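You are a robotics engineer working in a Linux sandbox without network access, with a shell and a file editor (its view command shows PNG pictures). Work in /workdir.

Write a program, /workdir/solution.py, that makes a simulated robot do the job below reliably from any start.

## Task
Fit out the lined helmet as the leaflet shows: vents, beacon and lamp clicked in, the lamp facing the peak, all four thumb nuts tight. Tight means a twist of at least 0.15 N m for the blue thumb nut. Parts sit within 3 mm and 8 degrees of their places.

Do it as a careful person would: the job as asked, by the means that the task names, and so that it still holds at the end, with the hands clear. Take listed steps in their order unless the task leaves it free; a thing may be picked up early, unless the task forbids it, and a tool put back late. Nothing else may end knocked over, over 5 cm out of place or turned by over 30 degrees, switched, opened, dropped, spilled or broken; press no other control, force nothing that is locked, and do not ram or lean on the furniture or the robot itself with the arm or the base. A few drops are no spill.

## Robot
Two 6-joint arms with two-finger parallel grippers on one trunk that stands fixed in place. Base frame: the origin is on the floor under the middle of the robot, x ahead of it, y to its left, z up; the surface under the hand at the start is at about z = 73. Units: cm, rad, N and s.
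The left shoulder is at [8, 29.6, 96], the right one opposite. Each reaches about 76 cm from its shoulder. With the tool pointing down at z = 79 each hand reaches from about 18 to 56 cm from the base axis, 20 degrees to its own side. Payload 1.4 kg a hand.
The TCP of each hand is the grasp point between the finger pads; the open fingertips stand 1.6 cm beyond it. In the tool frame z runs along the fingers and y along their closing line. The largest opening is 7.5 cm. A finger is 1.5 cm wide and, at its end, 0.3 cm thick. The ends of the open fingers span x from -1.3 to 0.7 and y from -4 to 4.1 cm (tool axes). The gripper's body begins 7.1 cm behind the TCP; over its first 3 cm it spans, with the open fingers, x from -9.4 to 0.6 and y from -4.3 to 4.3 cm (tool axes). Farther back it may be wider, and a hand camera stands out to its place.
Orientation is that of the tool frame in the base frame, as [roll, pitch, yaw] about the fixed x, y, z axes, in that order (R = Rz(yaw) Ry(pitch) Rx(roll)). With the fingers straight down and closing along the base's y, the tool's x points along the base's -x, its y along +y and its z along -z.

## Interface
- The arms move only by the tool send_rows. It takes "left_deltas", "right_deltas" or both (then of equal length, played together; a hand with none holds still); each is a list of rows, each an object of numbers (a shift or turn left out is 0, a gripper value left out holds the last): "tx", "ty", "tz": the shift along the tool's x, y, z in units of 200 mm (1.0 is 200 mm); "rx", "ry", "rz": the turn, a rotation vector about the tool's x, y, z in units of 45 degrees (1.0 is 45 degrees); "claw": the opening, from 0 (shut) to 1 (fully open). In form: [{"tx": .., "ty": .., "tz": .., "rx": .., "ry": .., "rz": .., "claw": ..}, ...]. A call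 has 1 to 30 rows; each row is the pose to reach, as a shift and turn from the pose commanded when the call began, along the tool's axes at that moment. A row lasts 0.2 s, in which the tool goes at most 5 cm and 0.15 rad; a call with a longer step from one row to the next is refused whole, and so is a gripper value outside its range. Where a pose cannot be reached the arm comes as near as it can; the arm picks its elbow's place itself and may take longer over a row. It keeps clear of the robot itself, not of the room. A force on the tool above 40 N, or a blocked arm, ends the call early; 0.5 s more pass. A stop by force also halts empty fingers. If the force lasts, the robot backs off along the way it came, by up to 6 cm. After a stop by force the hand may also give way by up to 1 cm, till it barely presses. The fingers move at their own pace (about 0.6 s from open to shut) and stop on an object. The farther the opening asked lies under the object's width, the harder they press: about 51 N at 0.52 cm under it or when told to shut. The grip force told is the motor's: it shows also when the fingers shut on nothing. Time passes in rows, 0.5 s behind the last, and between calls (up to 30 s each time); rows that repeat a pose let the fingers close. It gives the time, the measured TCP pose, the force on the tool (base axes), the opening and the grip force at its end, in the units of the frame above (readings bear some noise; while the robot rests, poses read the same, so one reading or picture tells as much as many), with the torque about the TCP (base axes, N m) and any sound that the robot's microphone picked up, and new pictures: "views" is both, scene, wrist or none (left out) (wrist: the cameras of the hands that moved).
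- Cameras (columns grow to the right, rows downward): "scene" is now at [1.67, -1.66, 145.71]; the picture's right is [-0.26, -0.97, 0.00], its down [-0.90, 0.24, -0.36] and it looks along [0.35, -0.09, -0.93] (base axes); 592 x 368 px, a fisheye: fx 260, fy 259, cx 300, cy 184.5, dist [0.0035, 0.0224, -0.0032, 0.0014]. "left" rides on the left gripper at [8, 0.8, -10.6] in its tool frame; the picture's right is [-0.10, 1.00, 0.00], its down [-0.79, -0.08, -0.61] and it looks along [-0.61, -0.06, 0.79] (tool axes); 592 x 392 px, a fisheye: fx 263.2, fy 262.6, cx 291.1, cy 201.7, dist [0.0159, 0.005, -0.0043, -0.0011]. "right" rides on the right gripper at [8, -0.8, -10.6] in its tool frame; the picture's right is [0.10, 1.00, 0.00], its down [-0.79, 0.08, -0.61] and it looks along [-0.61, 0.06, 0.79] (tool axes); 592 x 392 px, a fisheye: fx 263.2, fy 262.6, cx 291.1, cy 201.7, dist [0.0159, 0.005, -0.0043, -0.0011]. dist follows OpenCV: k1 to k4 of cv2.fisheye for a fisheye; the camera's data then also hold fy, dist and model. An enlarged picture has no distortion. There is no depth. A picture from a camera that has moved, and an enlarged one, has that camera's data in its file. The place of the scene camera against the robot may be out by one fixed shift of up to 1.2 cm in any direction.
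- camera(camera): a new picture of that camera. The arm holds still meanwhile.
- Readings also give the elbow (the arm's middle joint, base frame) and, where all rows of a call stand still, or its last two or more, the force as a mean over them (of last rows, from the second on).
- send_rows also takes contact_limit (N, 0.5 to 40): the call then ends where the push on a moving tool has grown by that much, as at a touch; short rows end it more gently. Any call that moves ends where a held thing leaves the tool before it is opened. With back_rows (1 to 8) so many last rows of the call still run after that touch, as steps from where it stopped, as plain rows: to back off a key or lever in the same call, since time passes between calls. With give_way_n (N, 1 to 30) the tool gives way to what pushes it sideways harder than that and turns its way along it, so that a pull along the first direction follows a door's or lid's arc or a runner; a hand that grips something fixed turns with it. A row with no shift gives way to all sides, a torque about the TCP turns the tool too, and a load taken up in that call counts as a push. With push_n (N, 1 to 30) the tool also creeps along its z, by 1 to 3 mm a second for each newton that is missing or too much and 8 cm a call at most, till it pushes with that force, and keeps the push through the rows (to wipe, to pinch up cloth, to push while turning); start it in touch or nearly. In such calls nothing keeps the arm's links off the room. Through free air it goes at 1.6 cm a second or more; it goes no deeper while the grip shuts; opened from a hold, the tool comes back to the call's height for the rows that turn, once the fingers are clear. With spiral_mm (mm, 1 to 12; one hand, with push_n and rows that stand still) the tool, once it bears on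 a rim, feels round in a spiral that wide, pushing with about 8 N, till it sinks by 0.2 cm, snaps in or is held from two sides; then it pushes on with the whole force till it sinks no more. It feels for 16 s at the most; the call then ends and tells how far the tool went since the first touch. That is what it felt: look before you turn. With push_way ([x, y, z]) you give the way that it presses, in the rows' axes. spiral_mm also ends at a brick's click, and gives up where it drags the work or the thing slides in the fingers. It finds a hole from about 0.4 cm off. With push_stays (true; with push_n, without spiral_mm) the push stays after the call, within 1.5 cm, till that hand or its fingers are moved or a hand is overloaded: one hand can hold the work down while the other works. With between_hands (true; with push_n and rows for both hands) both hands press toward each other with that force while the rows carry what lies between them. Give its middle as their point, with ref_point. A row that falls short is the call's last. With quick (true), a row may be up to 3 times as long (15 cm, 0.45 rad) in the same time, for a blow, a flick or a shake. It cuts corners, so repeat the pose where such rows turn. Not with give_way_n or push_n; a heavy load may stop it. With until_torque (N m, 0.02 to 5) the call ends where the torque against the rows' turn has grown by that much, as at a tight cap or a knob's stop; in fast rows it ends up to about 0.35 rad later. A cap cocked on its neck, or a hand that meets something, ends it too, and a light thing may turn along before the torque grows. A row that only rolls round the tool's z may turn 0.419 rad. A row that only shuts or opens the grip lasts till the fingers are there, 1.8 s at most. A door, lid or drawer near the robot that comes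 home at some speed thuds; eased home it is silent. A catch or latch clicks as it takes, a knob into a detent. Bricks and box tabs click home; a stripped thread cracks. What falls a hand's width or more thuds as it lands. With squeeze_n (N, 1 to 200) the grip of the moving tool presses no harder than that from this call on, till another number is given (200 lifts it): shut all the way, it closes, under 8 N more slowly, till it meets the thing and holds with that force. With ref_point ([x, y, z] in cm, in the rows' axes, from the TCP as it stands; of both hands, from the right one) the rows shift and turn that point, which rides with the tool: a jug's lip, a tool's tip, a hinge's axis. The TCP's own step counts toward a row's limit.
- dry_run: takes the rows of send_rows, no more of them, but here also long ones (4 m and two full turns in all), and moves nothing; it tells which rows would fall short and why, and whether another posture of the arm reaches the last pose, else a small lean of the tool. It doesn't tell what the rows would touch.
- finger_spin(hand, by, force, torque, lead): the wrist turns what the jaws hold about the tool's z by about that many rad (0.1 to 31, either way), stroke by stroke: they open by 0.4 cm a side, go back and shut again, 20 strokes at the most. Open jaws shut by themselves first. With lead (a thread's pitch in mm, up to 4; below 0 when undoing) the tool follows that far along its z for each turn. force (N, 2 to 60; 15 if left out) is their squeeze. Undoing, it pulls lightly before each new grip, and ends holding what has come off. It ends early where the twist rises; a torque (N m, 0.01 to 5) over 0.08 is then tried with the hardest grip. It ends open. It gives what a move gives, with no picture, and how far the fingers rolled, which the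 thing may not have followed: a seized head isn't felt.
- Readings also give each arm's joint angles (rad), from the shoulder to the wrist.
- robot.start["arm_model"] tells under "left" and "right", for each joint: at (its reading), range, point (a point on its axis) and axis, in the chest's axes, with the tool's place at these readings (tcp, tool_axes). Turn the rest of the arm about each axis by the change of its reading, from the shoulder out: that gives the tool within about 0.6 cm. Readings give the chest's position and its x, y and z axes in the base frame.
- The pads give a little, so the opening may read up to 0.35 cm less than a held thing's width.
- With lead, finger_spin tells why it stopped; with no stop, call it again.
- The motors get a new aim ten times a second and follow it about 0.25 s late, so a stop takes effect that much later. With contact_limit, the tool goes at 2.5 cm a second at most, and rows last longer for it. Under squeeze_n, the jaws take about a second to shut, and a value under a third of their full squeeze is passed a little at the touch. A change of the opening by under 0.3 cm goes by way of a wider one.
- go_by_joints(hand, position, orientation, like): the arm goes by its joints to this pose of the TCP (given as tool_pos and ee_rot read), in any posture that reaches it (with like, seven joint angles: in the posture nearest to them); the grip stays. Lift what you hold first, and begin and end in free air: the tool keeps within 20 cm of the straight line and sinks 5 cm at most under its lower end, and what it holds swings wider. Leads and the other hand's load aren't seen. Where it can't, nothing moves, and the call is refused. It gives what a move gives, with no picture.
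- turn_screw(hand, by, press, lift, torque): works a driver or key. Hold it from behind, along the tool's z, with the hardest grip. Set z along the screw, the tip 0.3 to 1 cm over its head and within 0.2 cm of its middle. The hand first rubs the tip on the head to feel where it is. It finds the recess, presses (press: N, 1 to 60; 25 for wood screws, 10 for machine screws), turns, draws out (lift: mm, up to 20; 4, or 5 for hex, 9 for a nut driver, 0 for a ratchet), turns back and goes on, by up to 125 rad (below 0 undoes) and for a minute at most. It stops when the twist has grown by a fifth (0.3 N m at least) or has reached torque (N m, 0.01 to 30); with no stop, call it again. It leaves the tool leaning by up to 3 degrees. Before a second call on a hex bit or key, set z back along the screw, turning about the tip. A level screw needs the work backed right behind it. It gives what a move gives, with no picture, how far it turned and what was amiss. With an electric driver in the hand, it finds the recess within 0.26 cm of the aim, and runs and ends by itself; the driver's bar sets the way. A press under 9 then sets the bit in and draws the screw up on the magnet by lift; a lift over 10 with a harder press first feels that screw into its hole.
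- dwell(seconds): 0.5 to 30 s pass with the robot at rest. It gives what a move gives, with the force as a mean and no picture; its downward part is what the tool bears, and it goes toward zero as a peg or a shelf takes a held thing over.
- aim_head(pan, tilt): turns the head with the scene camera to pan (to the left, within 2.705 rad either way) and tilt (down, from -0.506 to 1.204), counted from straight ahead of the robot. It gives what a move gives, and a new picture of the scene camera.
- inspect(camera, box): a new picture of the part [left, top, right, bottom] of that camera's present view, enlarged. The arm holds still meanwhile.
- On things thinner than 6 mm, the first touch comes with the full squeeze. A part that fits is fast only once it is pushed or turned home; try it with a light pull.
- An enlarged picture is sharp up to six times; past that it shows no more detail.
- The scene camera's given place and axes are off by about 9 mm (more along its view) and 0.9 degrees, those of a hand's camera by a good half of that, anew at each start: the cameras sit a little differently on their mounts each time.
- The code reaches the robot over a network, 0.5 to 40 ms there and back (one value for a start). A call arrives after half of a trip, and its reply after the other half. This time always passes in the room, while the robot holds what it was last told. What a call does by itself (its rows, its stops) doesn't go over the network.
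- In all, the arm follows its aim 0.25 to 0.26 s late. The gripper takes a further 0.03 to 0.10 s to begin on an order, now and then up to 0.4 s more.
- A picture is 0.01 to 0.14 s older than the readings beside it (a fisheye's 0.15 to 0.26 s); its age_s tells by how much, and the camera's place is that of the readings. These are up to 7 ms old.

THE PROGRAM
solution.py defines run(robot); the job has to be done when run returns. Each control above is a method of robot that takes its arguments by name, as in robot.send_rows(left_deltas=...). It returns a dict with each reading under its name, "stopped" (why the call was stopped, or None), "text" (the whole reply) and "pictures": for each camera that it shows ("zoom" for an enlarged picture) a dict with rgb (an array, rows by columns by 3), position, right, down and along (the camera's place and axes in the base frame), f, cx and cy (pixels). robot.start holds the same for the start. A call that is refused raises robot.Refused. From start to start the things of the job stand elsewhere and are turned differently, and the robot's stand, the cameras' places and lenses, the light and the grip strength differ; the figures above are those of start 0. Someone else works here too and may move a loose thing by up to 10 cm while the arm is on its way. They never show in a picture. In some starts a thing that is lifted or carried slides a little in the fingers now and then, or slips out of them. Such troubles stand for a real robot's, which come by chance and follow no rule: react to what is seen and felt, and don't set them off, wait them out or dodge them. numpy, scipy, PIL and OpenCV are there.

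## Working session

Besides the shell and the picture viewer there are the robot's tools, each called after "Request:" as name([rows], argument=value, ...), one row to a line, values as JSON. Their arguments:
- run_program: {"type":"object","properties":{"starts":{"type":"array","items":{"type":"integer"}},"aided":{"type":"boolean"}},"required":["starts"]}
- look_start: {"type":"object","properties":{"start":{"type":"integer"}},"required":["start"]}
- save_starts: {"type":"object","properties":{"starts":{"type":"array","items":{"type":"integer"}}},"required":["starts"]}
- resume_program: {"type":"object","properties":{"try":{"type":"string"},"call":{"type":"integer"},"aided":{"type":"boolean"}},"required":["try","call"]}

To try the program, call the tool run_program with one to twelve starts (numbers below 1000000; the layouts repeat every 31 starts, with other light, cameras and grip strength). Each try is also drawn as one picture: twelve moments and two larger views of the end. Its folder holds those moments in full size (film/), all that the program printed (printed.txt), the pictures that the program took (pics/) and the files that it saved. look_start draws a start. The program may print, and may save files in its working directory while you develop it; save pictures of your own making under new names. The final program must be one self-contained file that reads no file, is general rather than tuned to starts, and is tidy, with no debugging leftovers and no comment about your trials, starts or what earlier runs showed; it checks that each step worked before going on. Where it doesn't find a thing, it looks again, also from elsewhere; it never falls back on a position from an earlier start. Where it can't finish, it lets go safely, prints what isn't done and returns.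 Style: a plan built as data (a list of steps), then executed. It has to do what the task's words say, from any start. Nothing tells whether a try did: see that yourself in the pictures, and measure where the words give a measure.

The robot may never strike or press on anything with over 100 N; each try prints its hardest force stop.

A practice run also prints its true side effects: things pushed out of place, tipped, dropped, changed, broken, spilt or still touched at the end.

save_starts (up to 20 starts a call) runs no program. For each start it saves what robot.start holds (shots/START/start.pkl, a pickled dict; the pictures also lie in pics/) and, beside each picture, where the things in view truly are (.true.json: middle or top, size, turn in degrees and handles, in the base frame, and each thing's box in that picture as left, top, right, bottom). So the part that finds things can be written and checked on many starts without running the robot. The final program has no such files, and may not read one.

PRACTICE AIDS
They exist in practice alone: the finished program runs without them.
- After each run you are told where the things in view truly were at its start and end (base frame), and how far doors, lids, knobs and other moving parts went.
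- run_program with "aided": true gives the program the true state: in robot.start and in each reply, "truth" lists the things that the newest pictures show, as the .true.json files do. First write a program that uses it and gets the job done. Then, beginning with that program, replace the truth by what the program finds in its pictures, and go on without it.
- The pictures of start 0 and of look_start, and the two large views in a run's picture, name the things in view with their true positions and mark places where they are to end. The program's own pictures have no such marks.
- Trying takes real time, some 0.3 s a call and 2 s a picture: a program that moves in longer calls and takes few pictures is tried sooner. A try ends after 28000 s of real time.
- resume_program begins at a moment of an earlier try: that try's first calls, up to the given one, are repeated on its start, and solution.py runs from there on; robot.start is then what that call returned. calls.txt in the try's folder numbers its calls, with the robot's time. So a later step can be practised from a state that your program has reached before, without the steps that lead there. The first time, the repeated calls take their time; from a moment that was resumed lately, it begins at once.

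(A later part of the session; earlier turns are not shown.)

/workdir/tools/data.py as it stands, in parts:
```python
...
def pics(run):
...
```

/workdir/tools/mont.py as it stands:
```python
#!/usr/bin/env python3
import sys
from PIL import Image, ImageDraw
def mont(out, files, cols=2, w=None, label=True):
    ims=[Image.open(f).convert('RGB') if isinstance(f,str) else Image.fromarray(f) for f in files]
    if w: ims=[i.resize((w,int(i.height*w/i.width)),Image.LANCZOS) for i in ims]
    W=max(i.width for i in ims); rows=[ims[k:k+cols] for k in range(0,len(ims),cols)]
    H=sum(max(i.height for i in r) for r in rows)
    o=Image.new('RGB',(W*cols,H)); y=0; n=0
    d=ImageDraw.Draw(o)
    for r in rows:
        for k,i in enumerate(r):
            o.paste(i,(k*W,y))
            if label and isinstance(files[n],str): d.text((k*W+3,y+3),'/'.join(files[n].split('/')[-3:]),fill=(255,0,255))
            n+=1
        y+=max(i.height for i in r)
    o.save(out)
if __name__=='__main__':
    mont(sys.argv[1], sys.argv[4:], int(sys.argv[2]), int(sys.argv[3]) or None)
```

Request:
run_program(starts=[8,4], aided=true)

```text
start 8: the program ran to its end; ended at 121 s after 56 calls; force stops 0; side effects: none; picture: runs/007_start8/film.png
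truly, at the start (base frame, cm): lamp rail middle [45.7, -44.3, 74.6], turned 31.0 degrees; helmet peak middle [47.5, -33.2, 75.7], turned -90.0 degrees; vent plug middle [30.6, 24.0, 75.1], turned -66.0 degrees; vent plug middle [26.9, 5.1, 75.1], turned 71.0 degrees; vent plug middle [44.9, 30.0, 75.1], turned 39.0 degrees; vent plug middle [58.4, 26.6, 73.9], turned 107.0 degrees; red beacon middle [31.4, 13.9, 75.9], turned -85.0 degrees; blue thumb nut middle [27.5, -11.9, 74.9], turned -179.0 degrees; blue thumb nut middle [24.9, -47.1, 74.1], turned 176.0 degrees; blue thumb nut middle [30.9, -51.1, 73.7], turned -45.0 degrees; blue thumb nut middle [28.9, -46.5, 74.1], turned -3.0 degrees; helmet lamp middle [44.0, 11.8, 76.1], turned -171.0 degrees; lined helmet middle [42.5, -5.0, 81.9], turned -90.0 degrees; helmet kit board middle [40.0, -7.0, 74.4], turned -90.0 degrees; helmet leaflet middle [69.8, -30.3, 86.3], turned -86.0 degrees
truly, at the end (base frame, cm): lamp rail middle [45.7, -44.3, 74.6], turned 31.0 degrees; helmet peak middle [47.5, -33.2, 75.7], turned -90.0 degrees; vent plug middle [30.6, 24.0, 75.1], turned -66.0 degrees; vent plug middle [26.9, 5.1, 75.1], turned 71.0 degrees; vent plug middle [44.9, 30.0, 75.1], turned 39.0 degrees; red beacon middle [31.4, 13.9, 75.9], turned -85.0 degrees; blue thumb nut middle [27.5, -11.9, 74.9], turned -179.0 degrees; blue thumb nut middle [24.9, -47.1, 74.1], turned 176.0 degrees; blue thumb nut middle [30.9, -51.1, 73.7], turned -45.0 degrees; blue thumb nut middle [28.9, -46.5, 74.1], turned -3.0 degrees; helmet lamp middle [44.0, 11.8, 76.1], turned -171.0 degrees; lined helmet middle [42.5, -5.0, 81.9], turned -90.0 degrees; helmet kit board middle [40.0, -7.0, 74.4], turned -90.0 degrees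; helmet leaflet middle [69.8, -30.3, 86.3], turned -86.0 degrees

start 4: the program ran to its end; ended at 143 s after 60 calls; force stops 0; side effects: none; picture: runs/007_start4/film.png
truly, at the start (base frame, cm): lamp rail middle [28.5, -14.4, 74.3], turned 71.0 degrees; helmet peak middle [39.3, -19.7, 75.7], turned -6.0 degrees; vent plug middle [46.1, 42.6, 73.9], turned -53.0 degrees; vent plug middle [32.4, 11.3, 75.1], turned -5.0 degrees; vent plug middle [38.8, 40.7, 75.1], turned -163.0 degrees; vent plug middle [30.7, 29.0, 75.1], turned -91.0 degrees; red beacon middle [40.6, 21.5, 75.9], turned -7.0 degrees; blue thumb nut middle [45.7, -33.7, 74.9], turned -89.0 degrees; blue thumb nut middle [41.5, -36.3, 73.7], turned -28.0 degrees; blue thumb nut middle [34.1, -5.7, 74.9], turned 8.0 degrees; blue thumb nut middle [33.1, -40.2, 73.7], turned -175.0 degrees; helmet lamp middle [32.8, 21.2, 76.1], turned -46.0 degrees; lined helmet middle [47.5, 5.0, 81.9], turned -90.0 degrees; helmet kit board middle [45.0, 3.0, 74.4], turned -90.0 degrees
truly, at the end (base frame, cm): lamp rail middle [28.5, -14.4, 74.3], turned 71.0 degrees; helmet peak middle [39.3, -19.7, 75.7], turned -6.0 degrees; vent plug middle [46.1, 42.6, 73.9], turned -53.0 degrees; vent plug middle [32.4, 11.3, 75.1], turned -5.0 degrees; vent plug middle [38.8, 40.7, 75.1], turned -163.0 degrees; vent plug middle [30.7, 29.0, 75.1], turned -91.0 degrees; red beacon middle [40.6, 21.5, 75.9], turned -7.0 degrees; blue thumb nut middle [45.7, -33.7, 74.9], turned -89.0 degrees; blue thumb nut middle [41.5, -36.3, 73.7], turned -28.0 degrees; blue thumb nut middle [34.1, -5.7, 74.9], turned 8.0 degrees; blue thumb nut middle [33.1, -40.2, 73.7], turned -175.0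 degrees; helmet lamp middle [32.8, 21.2, 76.1], turned -46.0 degrees; lined helmet middle [47.5, 5.0, 81.9], turned -90.0 degrees; helmet kit board middle [45.0, 3.0, 74.4], turned -90.0 degrees; helmet leaflet middle [75.1, -24.0, 86.3], turned -97.0 degrees
```

```bash
cd /workdir; rm tmp/a.png; python3 - <<'EOF'
import sys; sys.path.insert(0,'tools')
from data import *
Z=[c for r in ('007_start8','007_start4') for c in pics(r)[0] if c['zoom']]
n=lambda c:c['kw'].get('thing',{}).get('name','')[-4:]
P=[c['file'] for c in Z if n(c)=='peak']; L=[c['file'] for c in Z if n(c)=='lamp' and c['cam']!='scene']
mont('tmp/a.png',P+L[:3],5,370)
EOF
```

```text
(no output)
```

View /workdir/tmp/a.png

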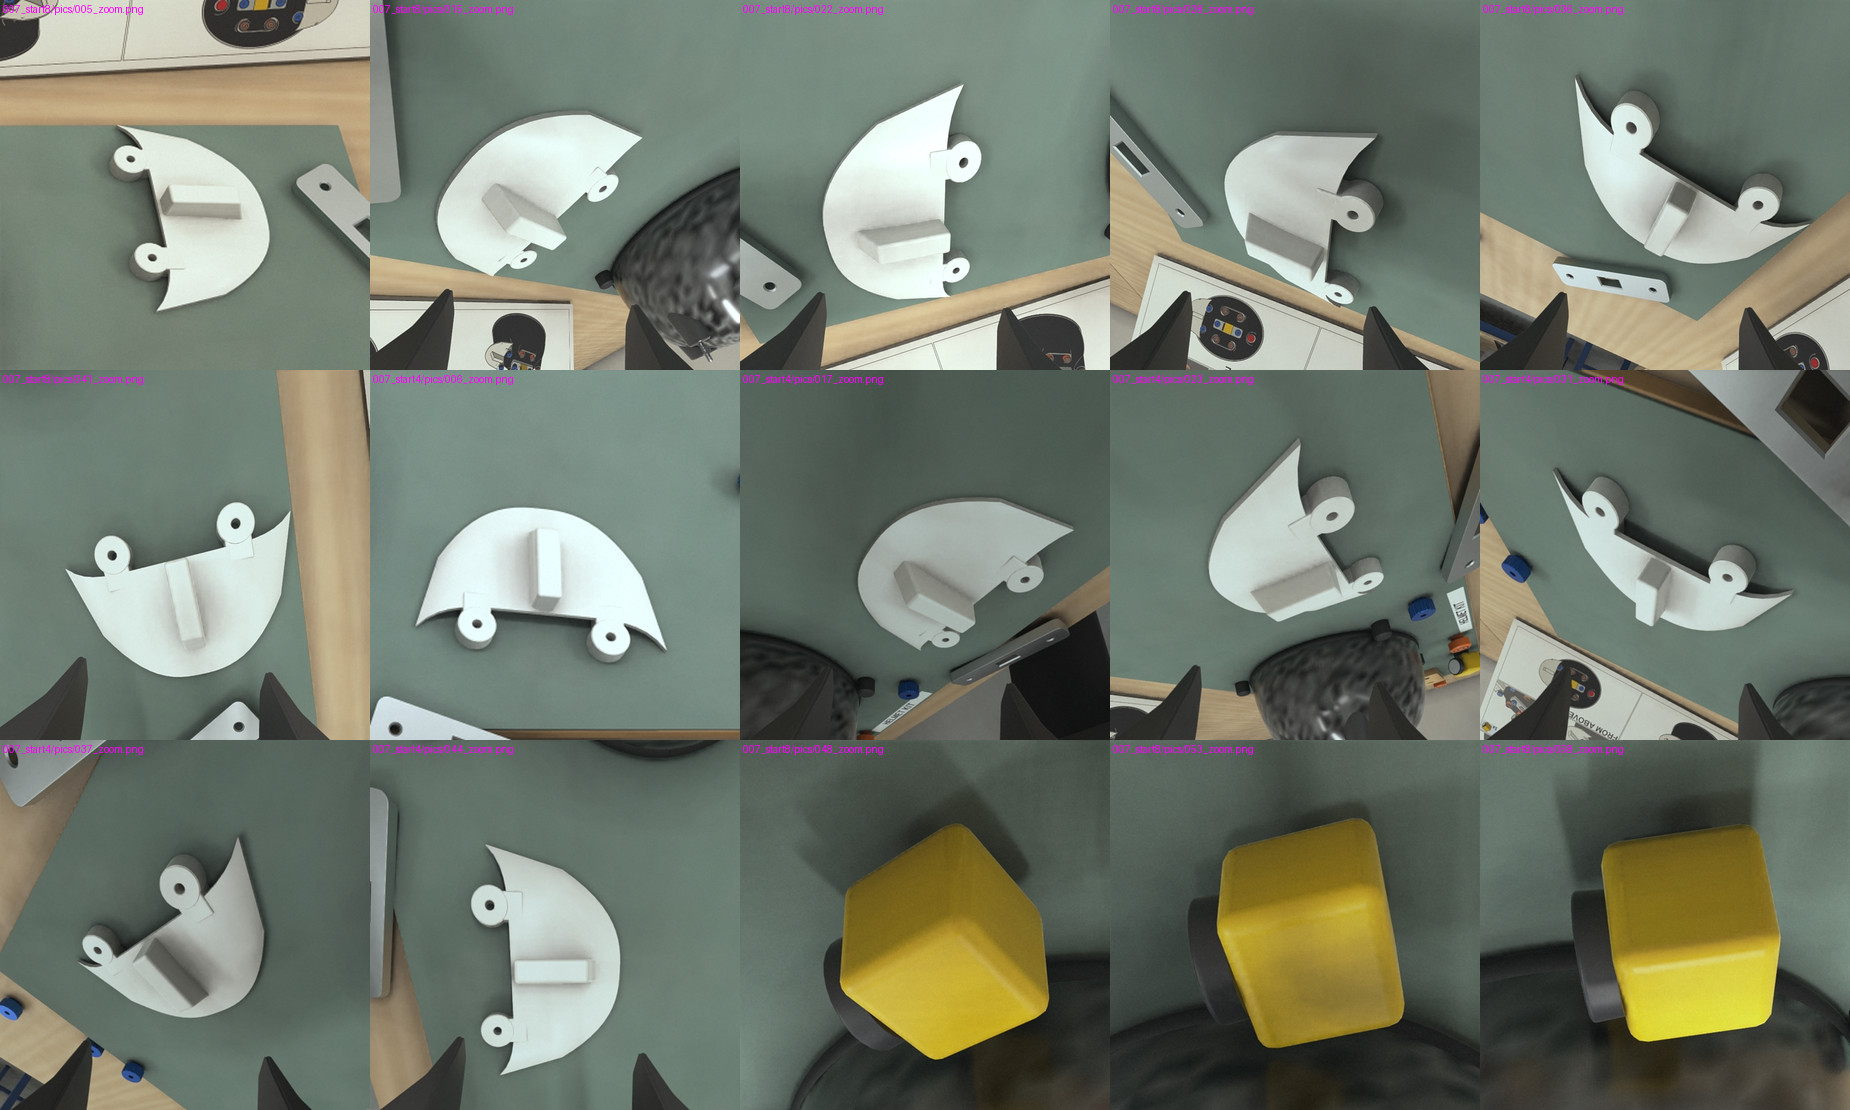

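```bash
cd /workdir && ls -la . src tools runs tmp | head -120
```

```text
.:
total 48
drwxr-xr-x  9 agent agent 4096 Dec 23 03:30 .
drwxr-xr-x 22 root  root  4096 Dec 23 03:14 ..
drwxr-xr-x  2 agent agent 4096 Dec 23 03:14 pics
drwxr-xr-x 16 agent agent 4096 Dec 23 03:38 runs
drwxr-xr-x 18 agent agent 4096 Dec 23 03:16 shots
-rw-r--r--  1 agent agent 7032 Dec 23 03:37 solution.py
drwxr-xr-x  2 agent agent 4096 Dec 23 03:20 src
drwxr-xr-x  3 agent agent 4096 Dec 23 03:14 start0
drwxr-xr-x  2 agent agent 4096 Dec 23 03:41 tmp
drwxr-xr-x  2 agent agent 4096 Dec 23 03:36 tools

runs:
total 64
drwxr-xr-x 16 agent agent 4096 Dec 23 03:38 .
drwxr-xr-x  9 agent agent 4096 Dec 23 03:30 ..
drwxr-xr-x  4 agent agent 4096 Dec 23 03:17 002_start0
drwxr-xr-x  4 agent agent 4096 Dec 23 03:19 003_start0
drwxr-xr-x  4 agent agent 4096 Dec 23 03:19 003_start15
drwxr-xr-x  4 agent agent 4096 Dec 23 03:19 003_start3
drwxr-xr-x  4 agent agent 4096 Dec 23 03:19 003_start8
drwxr-xr-x  4 agent agent 4096 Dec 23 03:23 004_start15
drwxr-xr-x  4 agent agent 4096 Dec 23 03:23 004_start46
drwxr-xr-x  4 agent agent 4096 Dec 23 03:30 005_start0
drwxr-xr-x  4 agent agent 4096 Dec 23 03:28 005_start10
drwxr-xr-x  4 agent agent 4096 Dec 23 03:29 005_start3
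drwxr-xr-x  4 agent agent 4096 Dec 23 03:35 006_start1
drwxr-xr-x  4 agent agent 4096 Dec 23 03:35 006_start9
drwxr-xr-x  4 agent agent 4096 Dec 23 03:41 007_start4
drwxr-xr-x  4 agent agent 4096 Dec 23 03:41 007_start8

src:
total 16
drwxr-xr-x 2 agent agent 4096 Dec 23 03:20 .
drwxr-xr-x 9 agent agent 4096 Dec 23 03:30 ..
-rw-r--r-- 1 agent agent 4968 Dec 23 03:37 base0.py

tmp:
total 5124
drwxr-xr-x 2 agent agent    4096 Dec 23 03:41 .
drwxr-xr-x 9 agent agent    4096 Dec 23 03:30 ..
-rw-r--r-- 1 agent agent 2436998 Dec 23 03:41 a.png
-rw-r--r-- 1 agent agent 2566511 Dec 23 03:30 b.png
-rw-r--r-- 1 agent agent   68727 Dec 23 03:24 ba.pkl
-rw-r--r-- 1 agent agent   68841 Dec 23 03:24 ba3.pkl
-rw-r--r-- 1 agent agent   90593 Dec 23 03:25 kin.pkl

tools:
total 52
drwxr-xr-x 2 agent agent 4096 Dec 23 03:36 .
drwxr-xr-x 9 agent agent 4096 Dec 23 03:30 ..
-rw-r--r-- 1 agent agent 2493 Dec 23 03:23 ba.py
-rw-r--r-- 1 agent agent 1547 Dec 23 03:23 ba2.py
-rw-r--r-- 1 agent agent 1820 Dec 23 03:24 ba3.py
-rw-r--r-- 1 agent agent 2041 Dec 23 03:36 body.py
-rw-r--r-- 1 agent agent 1365 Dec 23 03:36 body2.py
-rw-r--r-- 1 agent agent  916 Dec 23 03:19 cam.py
-rw-r--r-- 1 agent agent 1419 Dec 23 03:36 data.py
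-rw-r--r-- 1 agent agent 1420 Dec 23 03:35 fing.py
-rw-r--r-- 1 agent agent 2121 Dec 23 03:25 kin1.py
-rw-r--r-- 1 agent agent  881 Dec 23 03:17 mont.py
-rw-r--r-- 1 agent agent  811 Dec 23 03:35 plot.py
```

```bash
cd /workdir && cat src/base0.py && cat tools/data.py && cat tools/mont.py
```

```text
import time, pickle, os
import numpy as np, cv2
from scipy.spatial.transform import Rotation as Rot

def pose(R=None,p=(0,0,0)):
    T=np.eye(4)
    if R is not None: T[:3,:3]=R
    T[:3,3]=p
    return T
def rotv(v): return Rot.from_rotvec(v).as_matrix()
def logr(R): return Rot.from_matrix(R).as_rotvec()
inv=np.linalg.inv
DOWN=np.diag([-1.,1,-1])
def down(yaw=0,tilt=0,side=0):
    return rotv([0,0,np.radians(yaw)])@rotv([0,-np.radians(tilt),0])@rotv([np.radians(side),0,0])@DOWN
LOG=[]
class R0:
    def __init__(s,robot):
        s.robot=robot; s.last=dict(robot.start); s.cmd={h:s.read(h) for h in ('left','right')}
        LOG.append(('start',{},strip(robot.start),0))
    def read(s,h):
        return pose(Rot.from_euler('xyz',s.last[h+'_ee_rot']).as_matrix(),s.last[h+'_tool_pos'])
    def call(s,name,**kw):
        t=time.time(); r=getattr(s.robot,name)(**kw); s.last.update(r)
        d=strip(r); d['cmd']={h:T.copy() for h,T in s.cmd.items()}
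        d['state']={k:v for k,v in s.last.items() if k.startswith(('left_','right_'))}
        LOG.append((name,kw,d,time.time()-t)); return r
    def move(s,h,T,claw=None,step=3.,hold=0,n=None,**kw):
        while True:
            D=inv(s.cmd[h])@T; v=logr(D[:3,:3]); p=D[:3,3]
            N=n or int(max(1,np.ceil(np.linalg.norm(p)/step),np.ceil(np.linalg.norm(v)/.13)))
            m=min(N,30-hold); rows=[]
            for k in list(range(1,m+1))+[m]*hold:
                r=dict(zip(('tx','ty','tz','rx','ry','rz'),map(float,np.r_[p*k/N/20,v*k/N/(np.pi/4)])))
                if claw is not None: r['claw']=claw/7.5
                rows.append(r)
            s.cmd[h]=s.cmd[h]@pose(rotv(v*m/N),p*m/N)
            r=s.call('send_rows',**{h+'_deltas':rows},**kw)
            if r['stopped']: print('stopped',r['stopped'])
            if m==N or r['stopped']: return r
    def err(s,h,T=None):
        T=s.cmd[h] if T is None else T
        M=s.read(h); return np.r_[M[:3,3]-T[:3,3],np.degrees(logr(M[:3,:3]@T[:3,:3].T))].round(2)
def strip(r):
    d=dict(r); d['pictures']={k:{a:b for a,b in v.items() if a!='rgb'} for k,v in r.get('pictures',{}).items()}
    return d
def save(): pickle.dump(LOG,open('log.pkl','wb'))
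np.set_printoptions(suppress=True,precision=3,linewidth=160)
UPPER,FORE,CRANK,LINK3=26.4,25.226,0.2405,7.4
TCPW=np.array([4.4,0,16.64])
LIM=np.array([[-2.58309,3.01942],[-1.53589,2.05949],[0.03491,3.05433],[-1.53589,1.53589],[0.03491,3.10669],[-2.05949,2.05949]])
def fk(h,q,P=None):
    U,F,C,L,tx,tz=P if P is not None else (UPPER,FORE,CRANK,LINK3,TCPW[0],TCPW[2])
    s=1 if h=='right' else -1; a=q[1]+q[2]+q[3]; b=q[1]+q[2]-C
    Z=rotv([0,0,s*q[0]]); R=Z@rotv([0,a,0])@rotv([s*(q[4]-np.pi/2),0,0])@rotv([0,0,s*q[5]])
    return pose(R,np.array([6,-30*s,96])+Z@[2+U*np.sin(q[1])+F*np.sin(b)+L*np.sin(a),0,U*np.cos(q[1])+F*np.cos(b)+L*np.cos(a)]+R@[tx,0,tz])
def ik(h,T):
    s=1 if h=='right' else -1; R=T[:3,:3]; W=T[:3,3]-R@TCPW-[6,-30*s,96]
    psi=np.arctan2(W[1],W[0]); M=rotv([0,0,-psi])@R
    a=np.arctan2(M[0,2],M[2,2])%(2*np.pi); e=np.arcsin(-M[1,2]); g=np.arctan2(M[1,0],M[1,1])
    r=np.hypot(W[0],W[1])-2-LINK3*np.sin(a); z=W[2]-LINK3*np.cos(a)
    c=(r*r+z*z-UPPER**2-FORE**2)/(2*UPPER*FORE)
    if abs(c)>1: return None
    b=np.arccos(c); q2=np.arctan2(r,z)-np.arctan2(FORE*np.sin(b),UPPER+FORE*c)
    q=np.array([s*psi,q2,b+CRANK,a-q2-b-CRANK,np.pi/2+s*e,s*g])
    return q if (q>LIM[:,0]+.03).all() and (q<LIM[:,1]-.03).all() else None
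def q6(q): return np.delete(np.array(q,float),2)
def camT(c):
    u,_,v=np.linalg.svd(np.array([c['right'],c['down'],c['along']],float).T); return pose(u@v,c['position'])
def proj(c,P,T=None):
    T=camT(c) if T is None else T
    Q=(np.asarray(P,float)-T[:3,3])@T[:3,:3]
    if 'dist' in c:
        r=np.hypot(Q[...,0],Q[...,1])+1e-12; th=np.arctan2(r,Q[...,2]); k=c['dist']
        d=th*(1+k[0]*th**2+k[1]*th**4+k[2]*th**6+k[3]*th**8)/r
    else: d=1/Q[...,2]
    return np.stack([c['f']*Q[...,0]*d+c['cx'],c.get('fy',c['f'])*Q[...,1]*d+c['cy']],-1)
def truth(robot): return robot.start['truth']
def zoom(r,h,P,half,c=None):
    c0=r.robot.start['pictures'][h]
    T0=pose(Rot.from_euler('xyz',r.robot.start[h+'_ee_rot']).as_matrix(),r.robot.start[h+'_tool_pos'])
    u=proj(c0,P,r.read(h)@inv(T0)@camT(c0))
    u=np.clip(u,half,[592-half,392-half])
    return r.call('inspect',camera=h,box=[int(u[0]-half),int(u[1]-half),int(u[0]+half),int(u[1]+half)])
def jmove(r,h,T,**kw):
    q0=ik(h,r.cmd[h]); q1=ik(h,T); n=int(np.ceil(np.abs(q1-q0).sum()/.1))+1; Q=np.linspace(q0,q1,n+1)[1:]
    for k in range(0,n,28):
        rows=[]
        for q in list(Q[k:k+28])+[Q[k:k+28][-1]]*2:
            D=inv(r.cmd[h])@fk(h,q); rows.append(dict(zip(('tx','ty','tz','rx','ry','rz'),map(float,np.r_[D[:3,3]/20,logr(D[:3,:3])/(np.pi/4)]))))
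        r.cmd[h]=fk(h,q); x=r.call('send_rows',**{h+'_deltas':rows},**(kw if k+28>=n else {}))
        if x['stopped'] or 'out of reach' in x['text']: print('bad move'); r.cmd[h]=r.read(h)
    return x
import sys,glob,json; sys.path.insert(0,'/workdir/src'); sys.path.insert(0,'/workdir/tools')
from base0 import *
from mont import mont
from scipy.ndimage import map_coordinates
from scipy.optimize import least_squares
def pics(run):
    L=pickle.load(open(f'runs/{run}/log.pkl','rb')); fs=[f for f in sorted(glob.glob(f'runs/{run}/pics/*.png')) if '/000_' not in f]; out=[]
    for name,kw,d,_ in L[1:]:
        for k,c in d['pictures'].items():
            c=dict(c); c['file']=fs[len(out)]; assert k in c['file']; c['rgb']=cv2.imread(c['file'])[:,:,::-1].copy(); c['cam']=kw.get('camera',k); c['zoom']=k=='zoom'; c['kw']=kw
            h=c['cam']
            if h!='scene':
                s=d['state']; c['q']=q6(s[h+'_joint angles']); c['tool']=pose(Rot.from_euler('xyz',s[h+'_ee_rot']).as_matrix(),s[h+'_tool_pos']); c['width']=s[h+'_width']; c['force']=s[h+'_ft_force'];c['torque']=s[h+'_torque']; c['cmd']=d['cmd'][h]
            out.append(c)
    return out,L
def ray(c,uv,T=None):
    T=camT(c) if T is None else T; uv=np.asarray(uv,float)
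    d=np.stack([(uv[...,0]-c['cx'])/c['f'],(uv[...,1]-c['cy'])/c.get('fy',c['f']),np.ones(uv.shape[:-1])],-1); return T[:3,3],d@T[:3,:3].T
def onz(c,uv,z,T=None):
    o,d=ray(c,uv,T); return o+d*((z-o[2])/d[...,2:])
def dT(x): return pose(rotv(x[3:6]),x[:3])
def tri(obs,p0):
    return least_squares(lambda p:np.concatenate([proj(c,p,c.get('T'))-u for c,u in obs]),p0)
#!/usr/bin/env python3
import sys
from PIL import Image, ImageDraw
def mont(out, files, cols=2, w=None, label=True):
    ims=[Image.open(f).convert('RGB') if isinstance(f,str) else Image.fromarray(f) for f in files]
    if w: ims=[i.resize((w,int(i.height*w/i.width)),Image.LANCZOS) for i in ims]
    W=max(i.width for i in ims); rows=[ims[k:k+cols] for k in range(0,len(ims),cols)]
    H=sum(max(i.height for i in r) for r in rows)
    o=Image.new('RGB',(W*cols,H)); y=0; n=0
    d=ImageDraw.Draw(o)
    for r in rows:
        for k,i in enumerate(r):
            o.paste(i,(k*W,y))
            if label and isinstance(files[n],str): d.text((k*W+3,y+3),'/'.join(files[n].split('/')[-3:]),fill=(255,0,255))
            n+=1
        y+=max(i.height for i in r)
    o.save(out)
if __name__=='__main__':
    mont(sys.argv[1], sys.argv[4:], int(sys.argv[2]), int(sys.argv[3]) or None)
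```

```bash
cd /workdir && cat tools/ba.py && cat tools/kin1.py && cat tools/fing.py
```

```text
from data import *
def rings(g,n=40):
    a=np.arange(n)*2*np.pi/n; e=np.c_[np.cos(a),np.sin(a),0*a]; t=np.c_[-np.sin(a),np.cos(a),0*a]
    C=[(sx*g[0],sy*g[1],g[2]) for sx in(-1,1) for sy in (-1,1)]+[(0,g[3],g[4])]; r=[g[5]]*4+[g[6]]
    return np.concatenate([np.array(c)+q*e for c,q in zip(C,r)]),np.tile(t,(5,1))
def ridge(c,g,T,rng):
    P,t=rings(g); u=proj(c,P,T); d=proj(c,P+.01*t,T)-u; n=np.c_[d[:,1],-d[:,0]]; n/=np.linalg.norm(n,axis=1)[:,None]
    G=c['rgb'].min(2).astype('f4'); s=np.arange(-rng-8,rng+8.01,.25)
    rad=np.cross(t,[0,0,1]); w=np.abs(((proj(c,P+.085*rad,T)-u)*n).sum(1)).clip(.8,7)
    S=u[:,None]+n[:,None]*s[None,:,None]
    f=lambda k:map_coordinates(G,(S+(n*k[:,None])[:,None])[...,::-1].transpose(2,0,1),order=1)
    sc=(f(w-.7)-f(w+.7))+(f(-w+.7)-f(-w-.7)); sc[:,np.abs(s)>rng]=0
    k=sc.argmax(1); ok=(sc.max(1)>40)&(u>8).all(1)&(u<np.array(G.shape[::-1])-8).all(1)&(((P-T[:3,3])@T[:3,2])>1)
    i=np.arange(len(k)); a,b,e=sc[i,k-2],sc[i,k],sc[i,np.minimum(k+2,len(s)-1)]
    off=s[k]+np.clip(.25*(a-e)/(a-2*b+e-1e-6),-.5,.5)
    return u+n*off[:,None],n,ok
def coarse(c,g,T):
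    G=c['rgb'].min(2).astype('f4'); Rg=np.clip(cv2.GaussianBlur(G,(0,0),1.5)-cv2.GaussianBlur(G,(0,0),4),-20,30); Rg=cv2.GaussianBlur(Rg,(0,0),1)
    P,t=rings(g,16); rs=np.random.default_rng(0); mu=np.zeros((1,6)); sd=np.array([.6,.6,.6,.04,.04,.04])*(1 if c['cam']!='scene' else np.array([1,1,1,.25,.25,.25]))
    Q=(P-T[:3,3])@T[:3,:3]; m=Q.mean(0)
    for it in range(7):
        X=mu[rs.integers(len(mu),size=20000 if it==0 else 4000)]; X=X+rs.normal(size=X.shape)*sd*(1 if it==0 else .3*.7**it)
        u=proj(c,np.einsum('nij,pj->npi',rotv(X[:,3:]),Q-m)+m+X[:,None,:3],np.eye(4)).astype('f4')
        s=cv2.remap(Rg,u[...,0],u[...,1],cv2.INTER_LINEAR).mean(1); mu=X[np.argsort(-s)[:100>>(it//2)]]
    D=pose(None,m)@dT(mu[0])@pose(None,-m); return T@inv(D),s.max()
def fit(c,g,T,rngs=(6,4,2)):
    for rng in rngs:
        v,n,ok=ridge(c,g,T,rng); P=rings(g)[0]
        if ok.sum()<30: return T,0,9
        r=least_squares(lambda x:((proj(c,P,T@dT(x))-v)*n).sum(1)[ok],np.zeros(6),loss='cauchy',f_scale=rng/4); T=T@dT(r.x)
    return T,ok.sum(),np.median(np.abs(r.fun))
if __name__=='__main__':
    C,L=pics('004_start15')
    print(onz(C[1],[[241,181],[364,178],[241,373],[374,371],[109,276]],87.3)-[37.5,0,0])
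    print(onz(C[1],[[218,249],[401,246],[494,191],[508,333]],89.6)-[37.5,0,0])
    print([(c['kw']['box'],c['f'],c['cx'],c['cy']) for c in C if c['zoom']][:4])
from ba import *
g,V=pickle.load(open('tmp/ba3.pkl','rb'))
g=np.array([5.2,3,87.3,9.2,87.3,1,.8])
for c in V:
    c['rgb']=cv2.imread(c['file'])[:,:,::-1].copy(); c['cx']-=.5; c['cy']-=.5
    c['T'],n,e=fit(c,g,c['T'],(3,2,2)); c['T']=pose(None,[37.5,0,0])@c['T']; del c['rgb']
for h in ('left','right'):
    X=[inv(c['tool'])@camT(c) for c in V if c['cam']==h]; x=np.array([np.r_[t[:3,3],logr(t[:3,:3])] for t in X]); print(h,x.mean(0).round(4).tolist(),x.std(0))
    print(np.array([(fk(h,c['q'])-c['tool'])[:3,3] for c in V if c['cam']==h]).std(0),np.array([(fk(h,c['q'])-c['tool'])[:3,3] for c in V if c['cam']==h]).mean(0))
    for c in V:
        if c['cam']==h: c['X']=dT(x.mean(0)); c['tool2']=camT(c)@inv(c['X']); c['q2']=ik(h,c['tool2']); c['q2']=c['q'] if c['q2'] is None else c['q2']
W=[c for c in V if c['cam']!='scene']
r=least_squares(lambda P:np.concatenate([(fk(c['cam'],c['q'],P)-c['tool2'])[:3,3] for c in W]),[26.4,25.2,.24,7.4,4.45,16.6]); print(r.x,r.fun.std())
pickle.dump(W,open('tmp/kin.pkl','wb'))
def model(c,x,mode):
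    h=c['cam']; q=c['q2']; d=x[6:12].copy()
    if 'g' in mode:
        a=q[1]+q[2]+q[3]; b=q[1]+q[2]-CRANK
        d[1]+=x[15]*(np.sin(q[1])+.6*np.sin(b)+.3*np.sin(a)); d[2]+=x[16]*(np.sin(b)+.4*np.sin(a)); d[3]+=x[17]*np.sin(a); d[4]+=x[18]*np.cos(q[4])
    T=fk(h,q+d)
    if 'p' in mode: T[:3,3]=fk(h,q)[:3,3]
    T[:3,3]+=x[12:15]*(1 if 'b' in mode else np.array([0,0,1]))
    return T@dT(x[:6])@c['X']
for run in ('004_start15','004_start46'):
  for h in ('left','right'):
    C=[c for c in W if c['cam']==h and c['run']==run]
    for mode in ('','g','gb','pgb'):
        def res(x):
            o=[]
            for c in C:
                E=c['X']@inv(model(c,x,mode))@c['T']@inv(c['X']); o+=[E[:3,3],np.degrees(logr(E[:3,:3]))/3]
            return np.concatenate(o+[x*np.r_[[.1]*3,[3]*3,[1]*6,[.05]*3,[1]*4]])
        r=least_squares(res,np.zeros(19)); f=r.fun[:-19].reshape(-1,6); x=r.x
        print(run,h,mode,'pos',f[:,:3].std().round(3),'ang',(3*f[:,3:].std()).round(2),x[:3].round(2),np.degrees(x[3:12]).round(1),x[12:15].round(2),np.degrees(x[15:]).round(1))
from data import *
MOUNT={'left':dT(np.array([7.95,.78,-10.64,-.4967,-.5478,1.6012])),'right':dT(np.array([7.95,-.78,-10.64,-.5333,-.4842,1.4148]))}
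def tips(c):
    g=c['rgb'].max(2).astype('f4'); m=(g<95).astype('u1'); m[int(c['cy']+.3*c['f']):]=0
    n,l,st,_=cv2.connectedComponentsWithStats(m); o=[]
    for k in np.argsort(-st[1:,4])[:2]+1:
        y,x=np.nonzero(l==k); s=(np.abs(x-c['cx'])<.32*c['f']); y,x=y[s],x[s]; t=y<y.min()+2; o.append((x[t].mean(),y.min()-.5))
    return sorted(o)
if __name__=='__main__':
  Z=[c for c in pics('005_start0')[0] if c['zoom']]; ims=[]
  for h,idx in (('left',(0,1,2,3,4)),('right',(7,8,9,10,11))):
    C=[Z[i] for i in idx]
    for c in C: c['cx']-=.5; c['cy']-=.5
    U=[np.array(tips(c)) for c in C]
    def X(x): T=MOUNT[h].copy(); T[:3,3]+=x[:3]; T[:3,:3]=rotv([x[3],0,x[4]])@T[:3,:3]; return T
    f=lambda x:np.concatenate([(proj(c,[[.3,s*(c['width']/2+x[5]),1.6] for s in(-1,1)],X(x))-u).ravel() for c,u in zip(C,U)]+[x[3:5]*100])
    r=least_squares(f,np.zeros(6),loss='soft_l1'); print(h,r.x,r.fun.round(1),[c['width'] for c in C])
    for s in (-1,1):
        x,z=np.meshgrid(np.arange(-8,2,.025),np.arange(-8,2,.025)); u=proj(C[0],np.stack([x,x*0+s*3.75,z],-1),X(r.x)).astype('f4')
        im=cv2.remap(C[0]['rgb'],u[...,0],u[...,1],cv2.INTER_CUBIC); im=(255*(im/255.)**.6).astype('u1'); im[::40]=im[:,::40]=(255,0,255); ims.append(im)
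  mont('tmp/a.png',ims,4)
```

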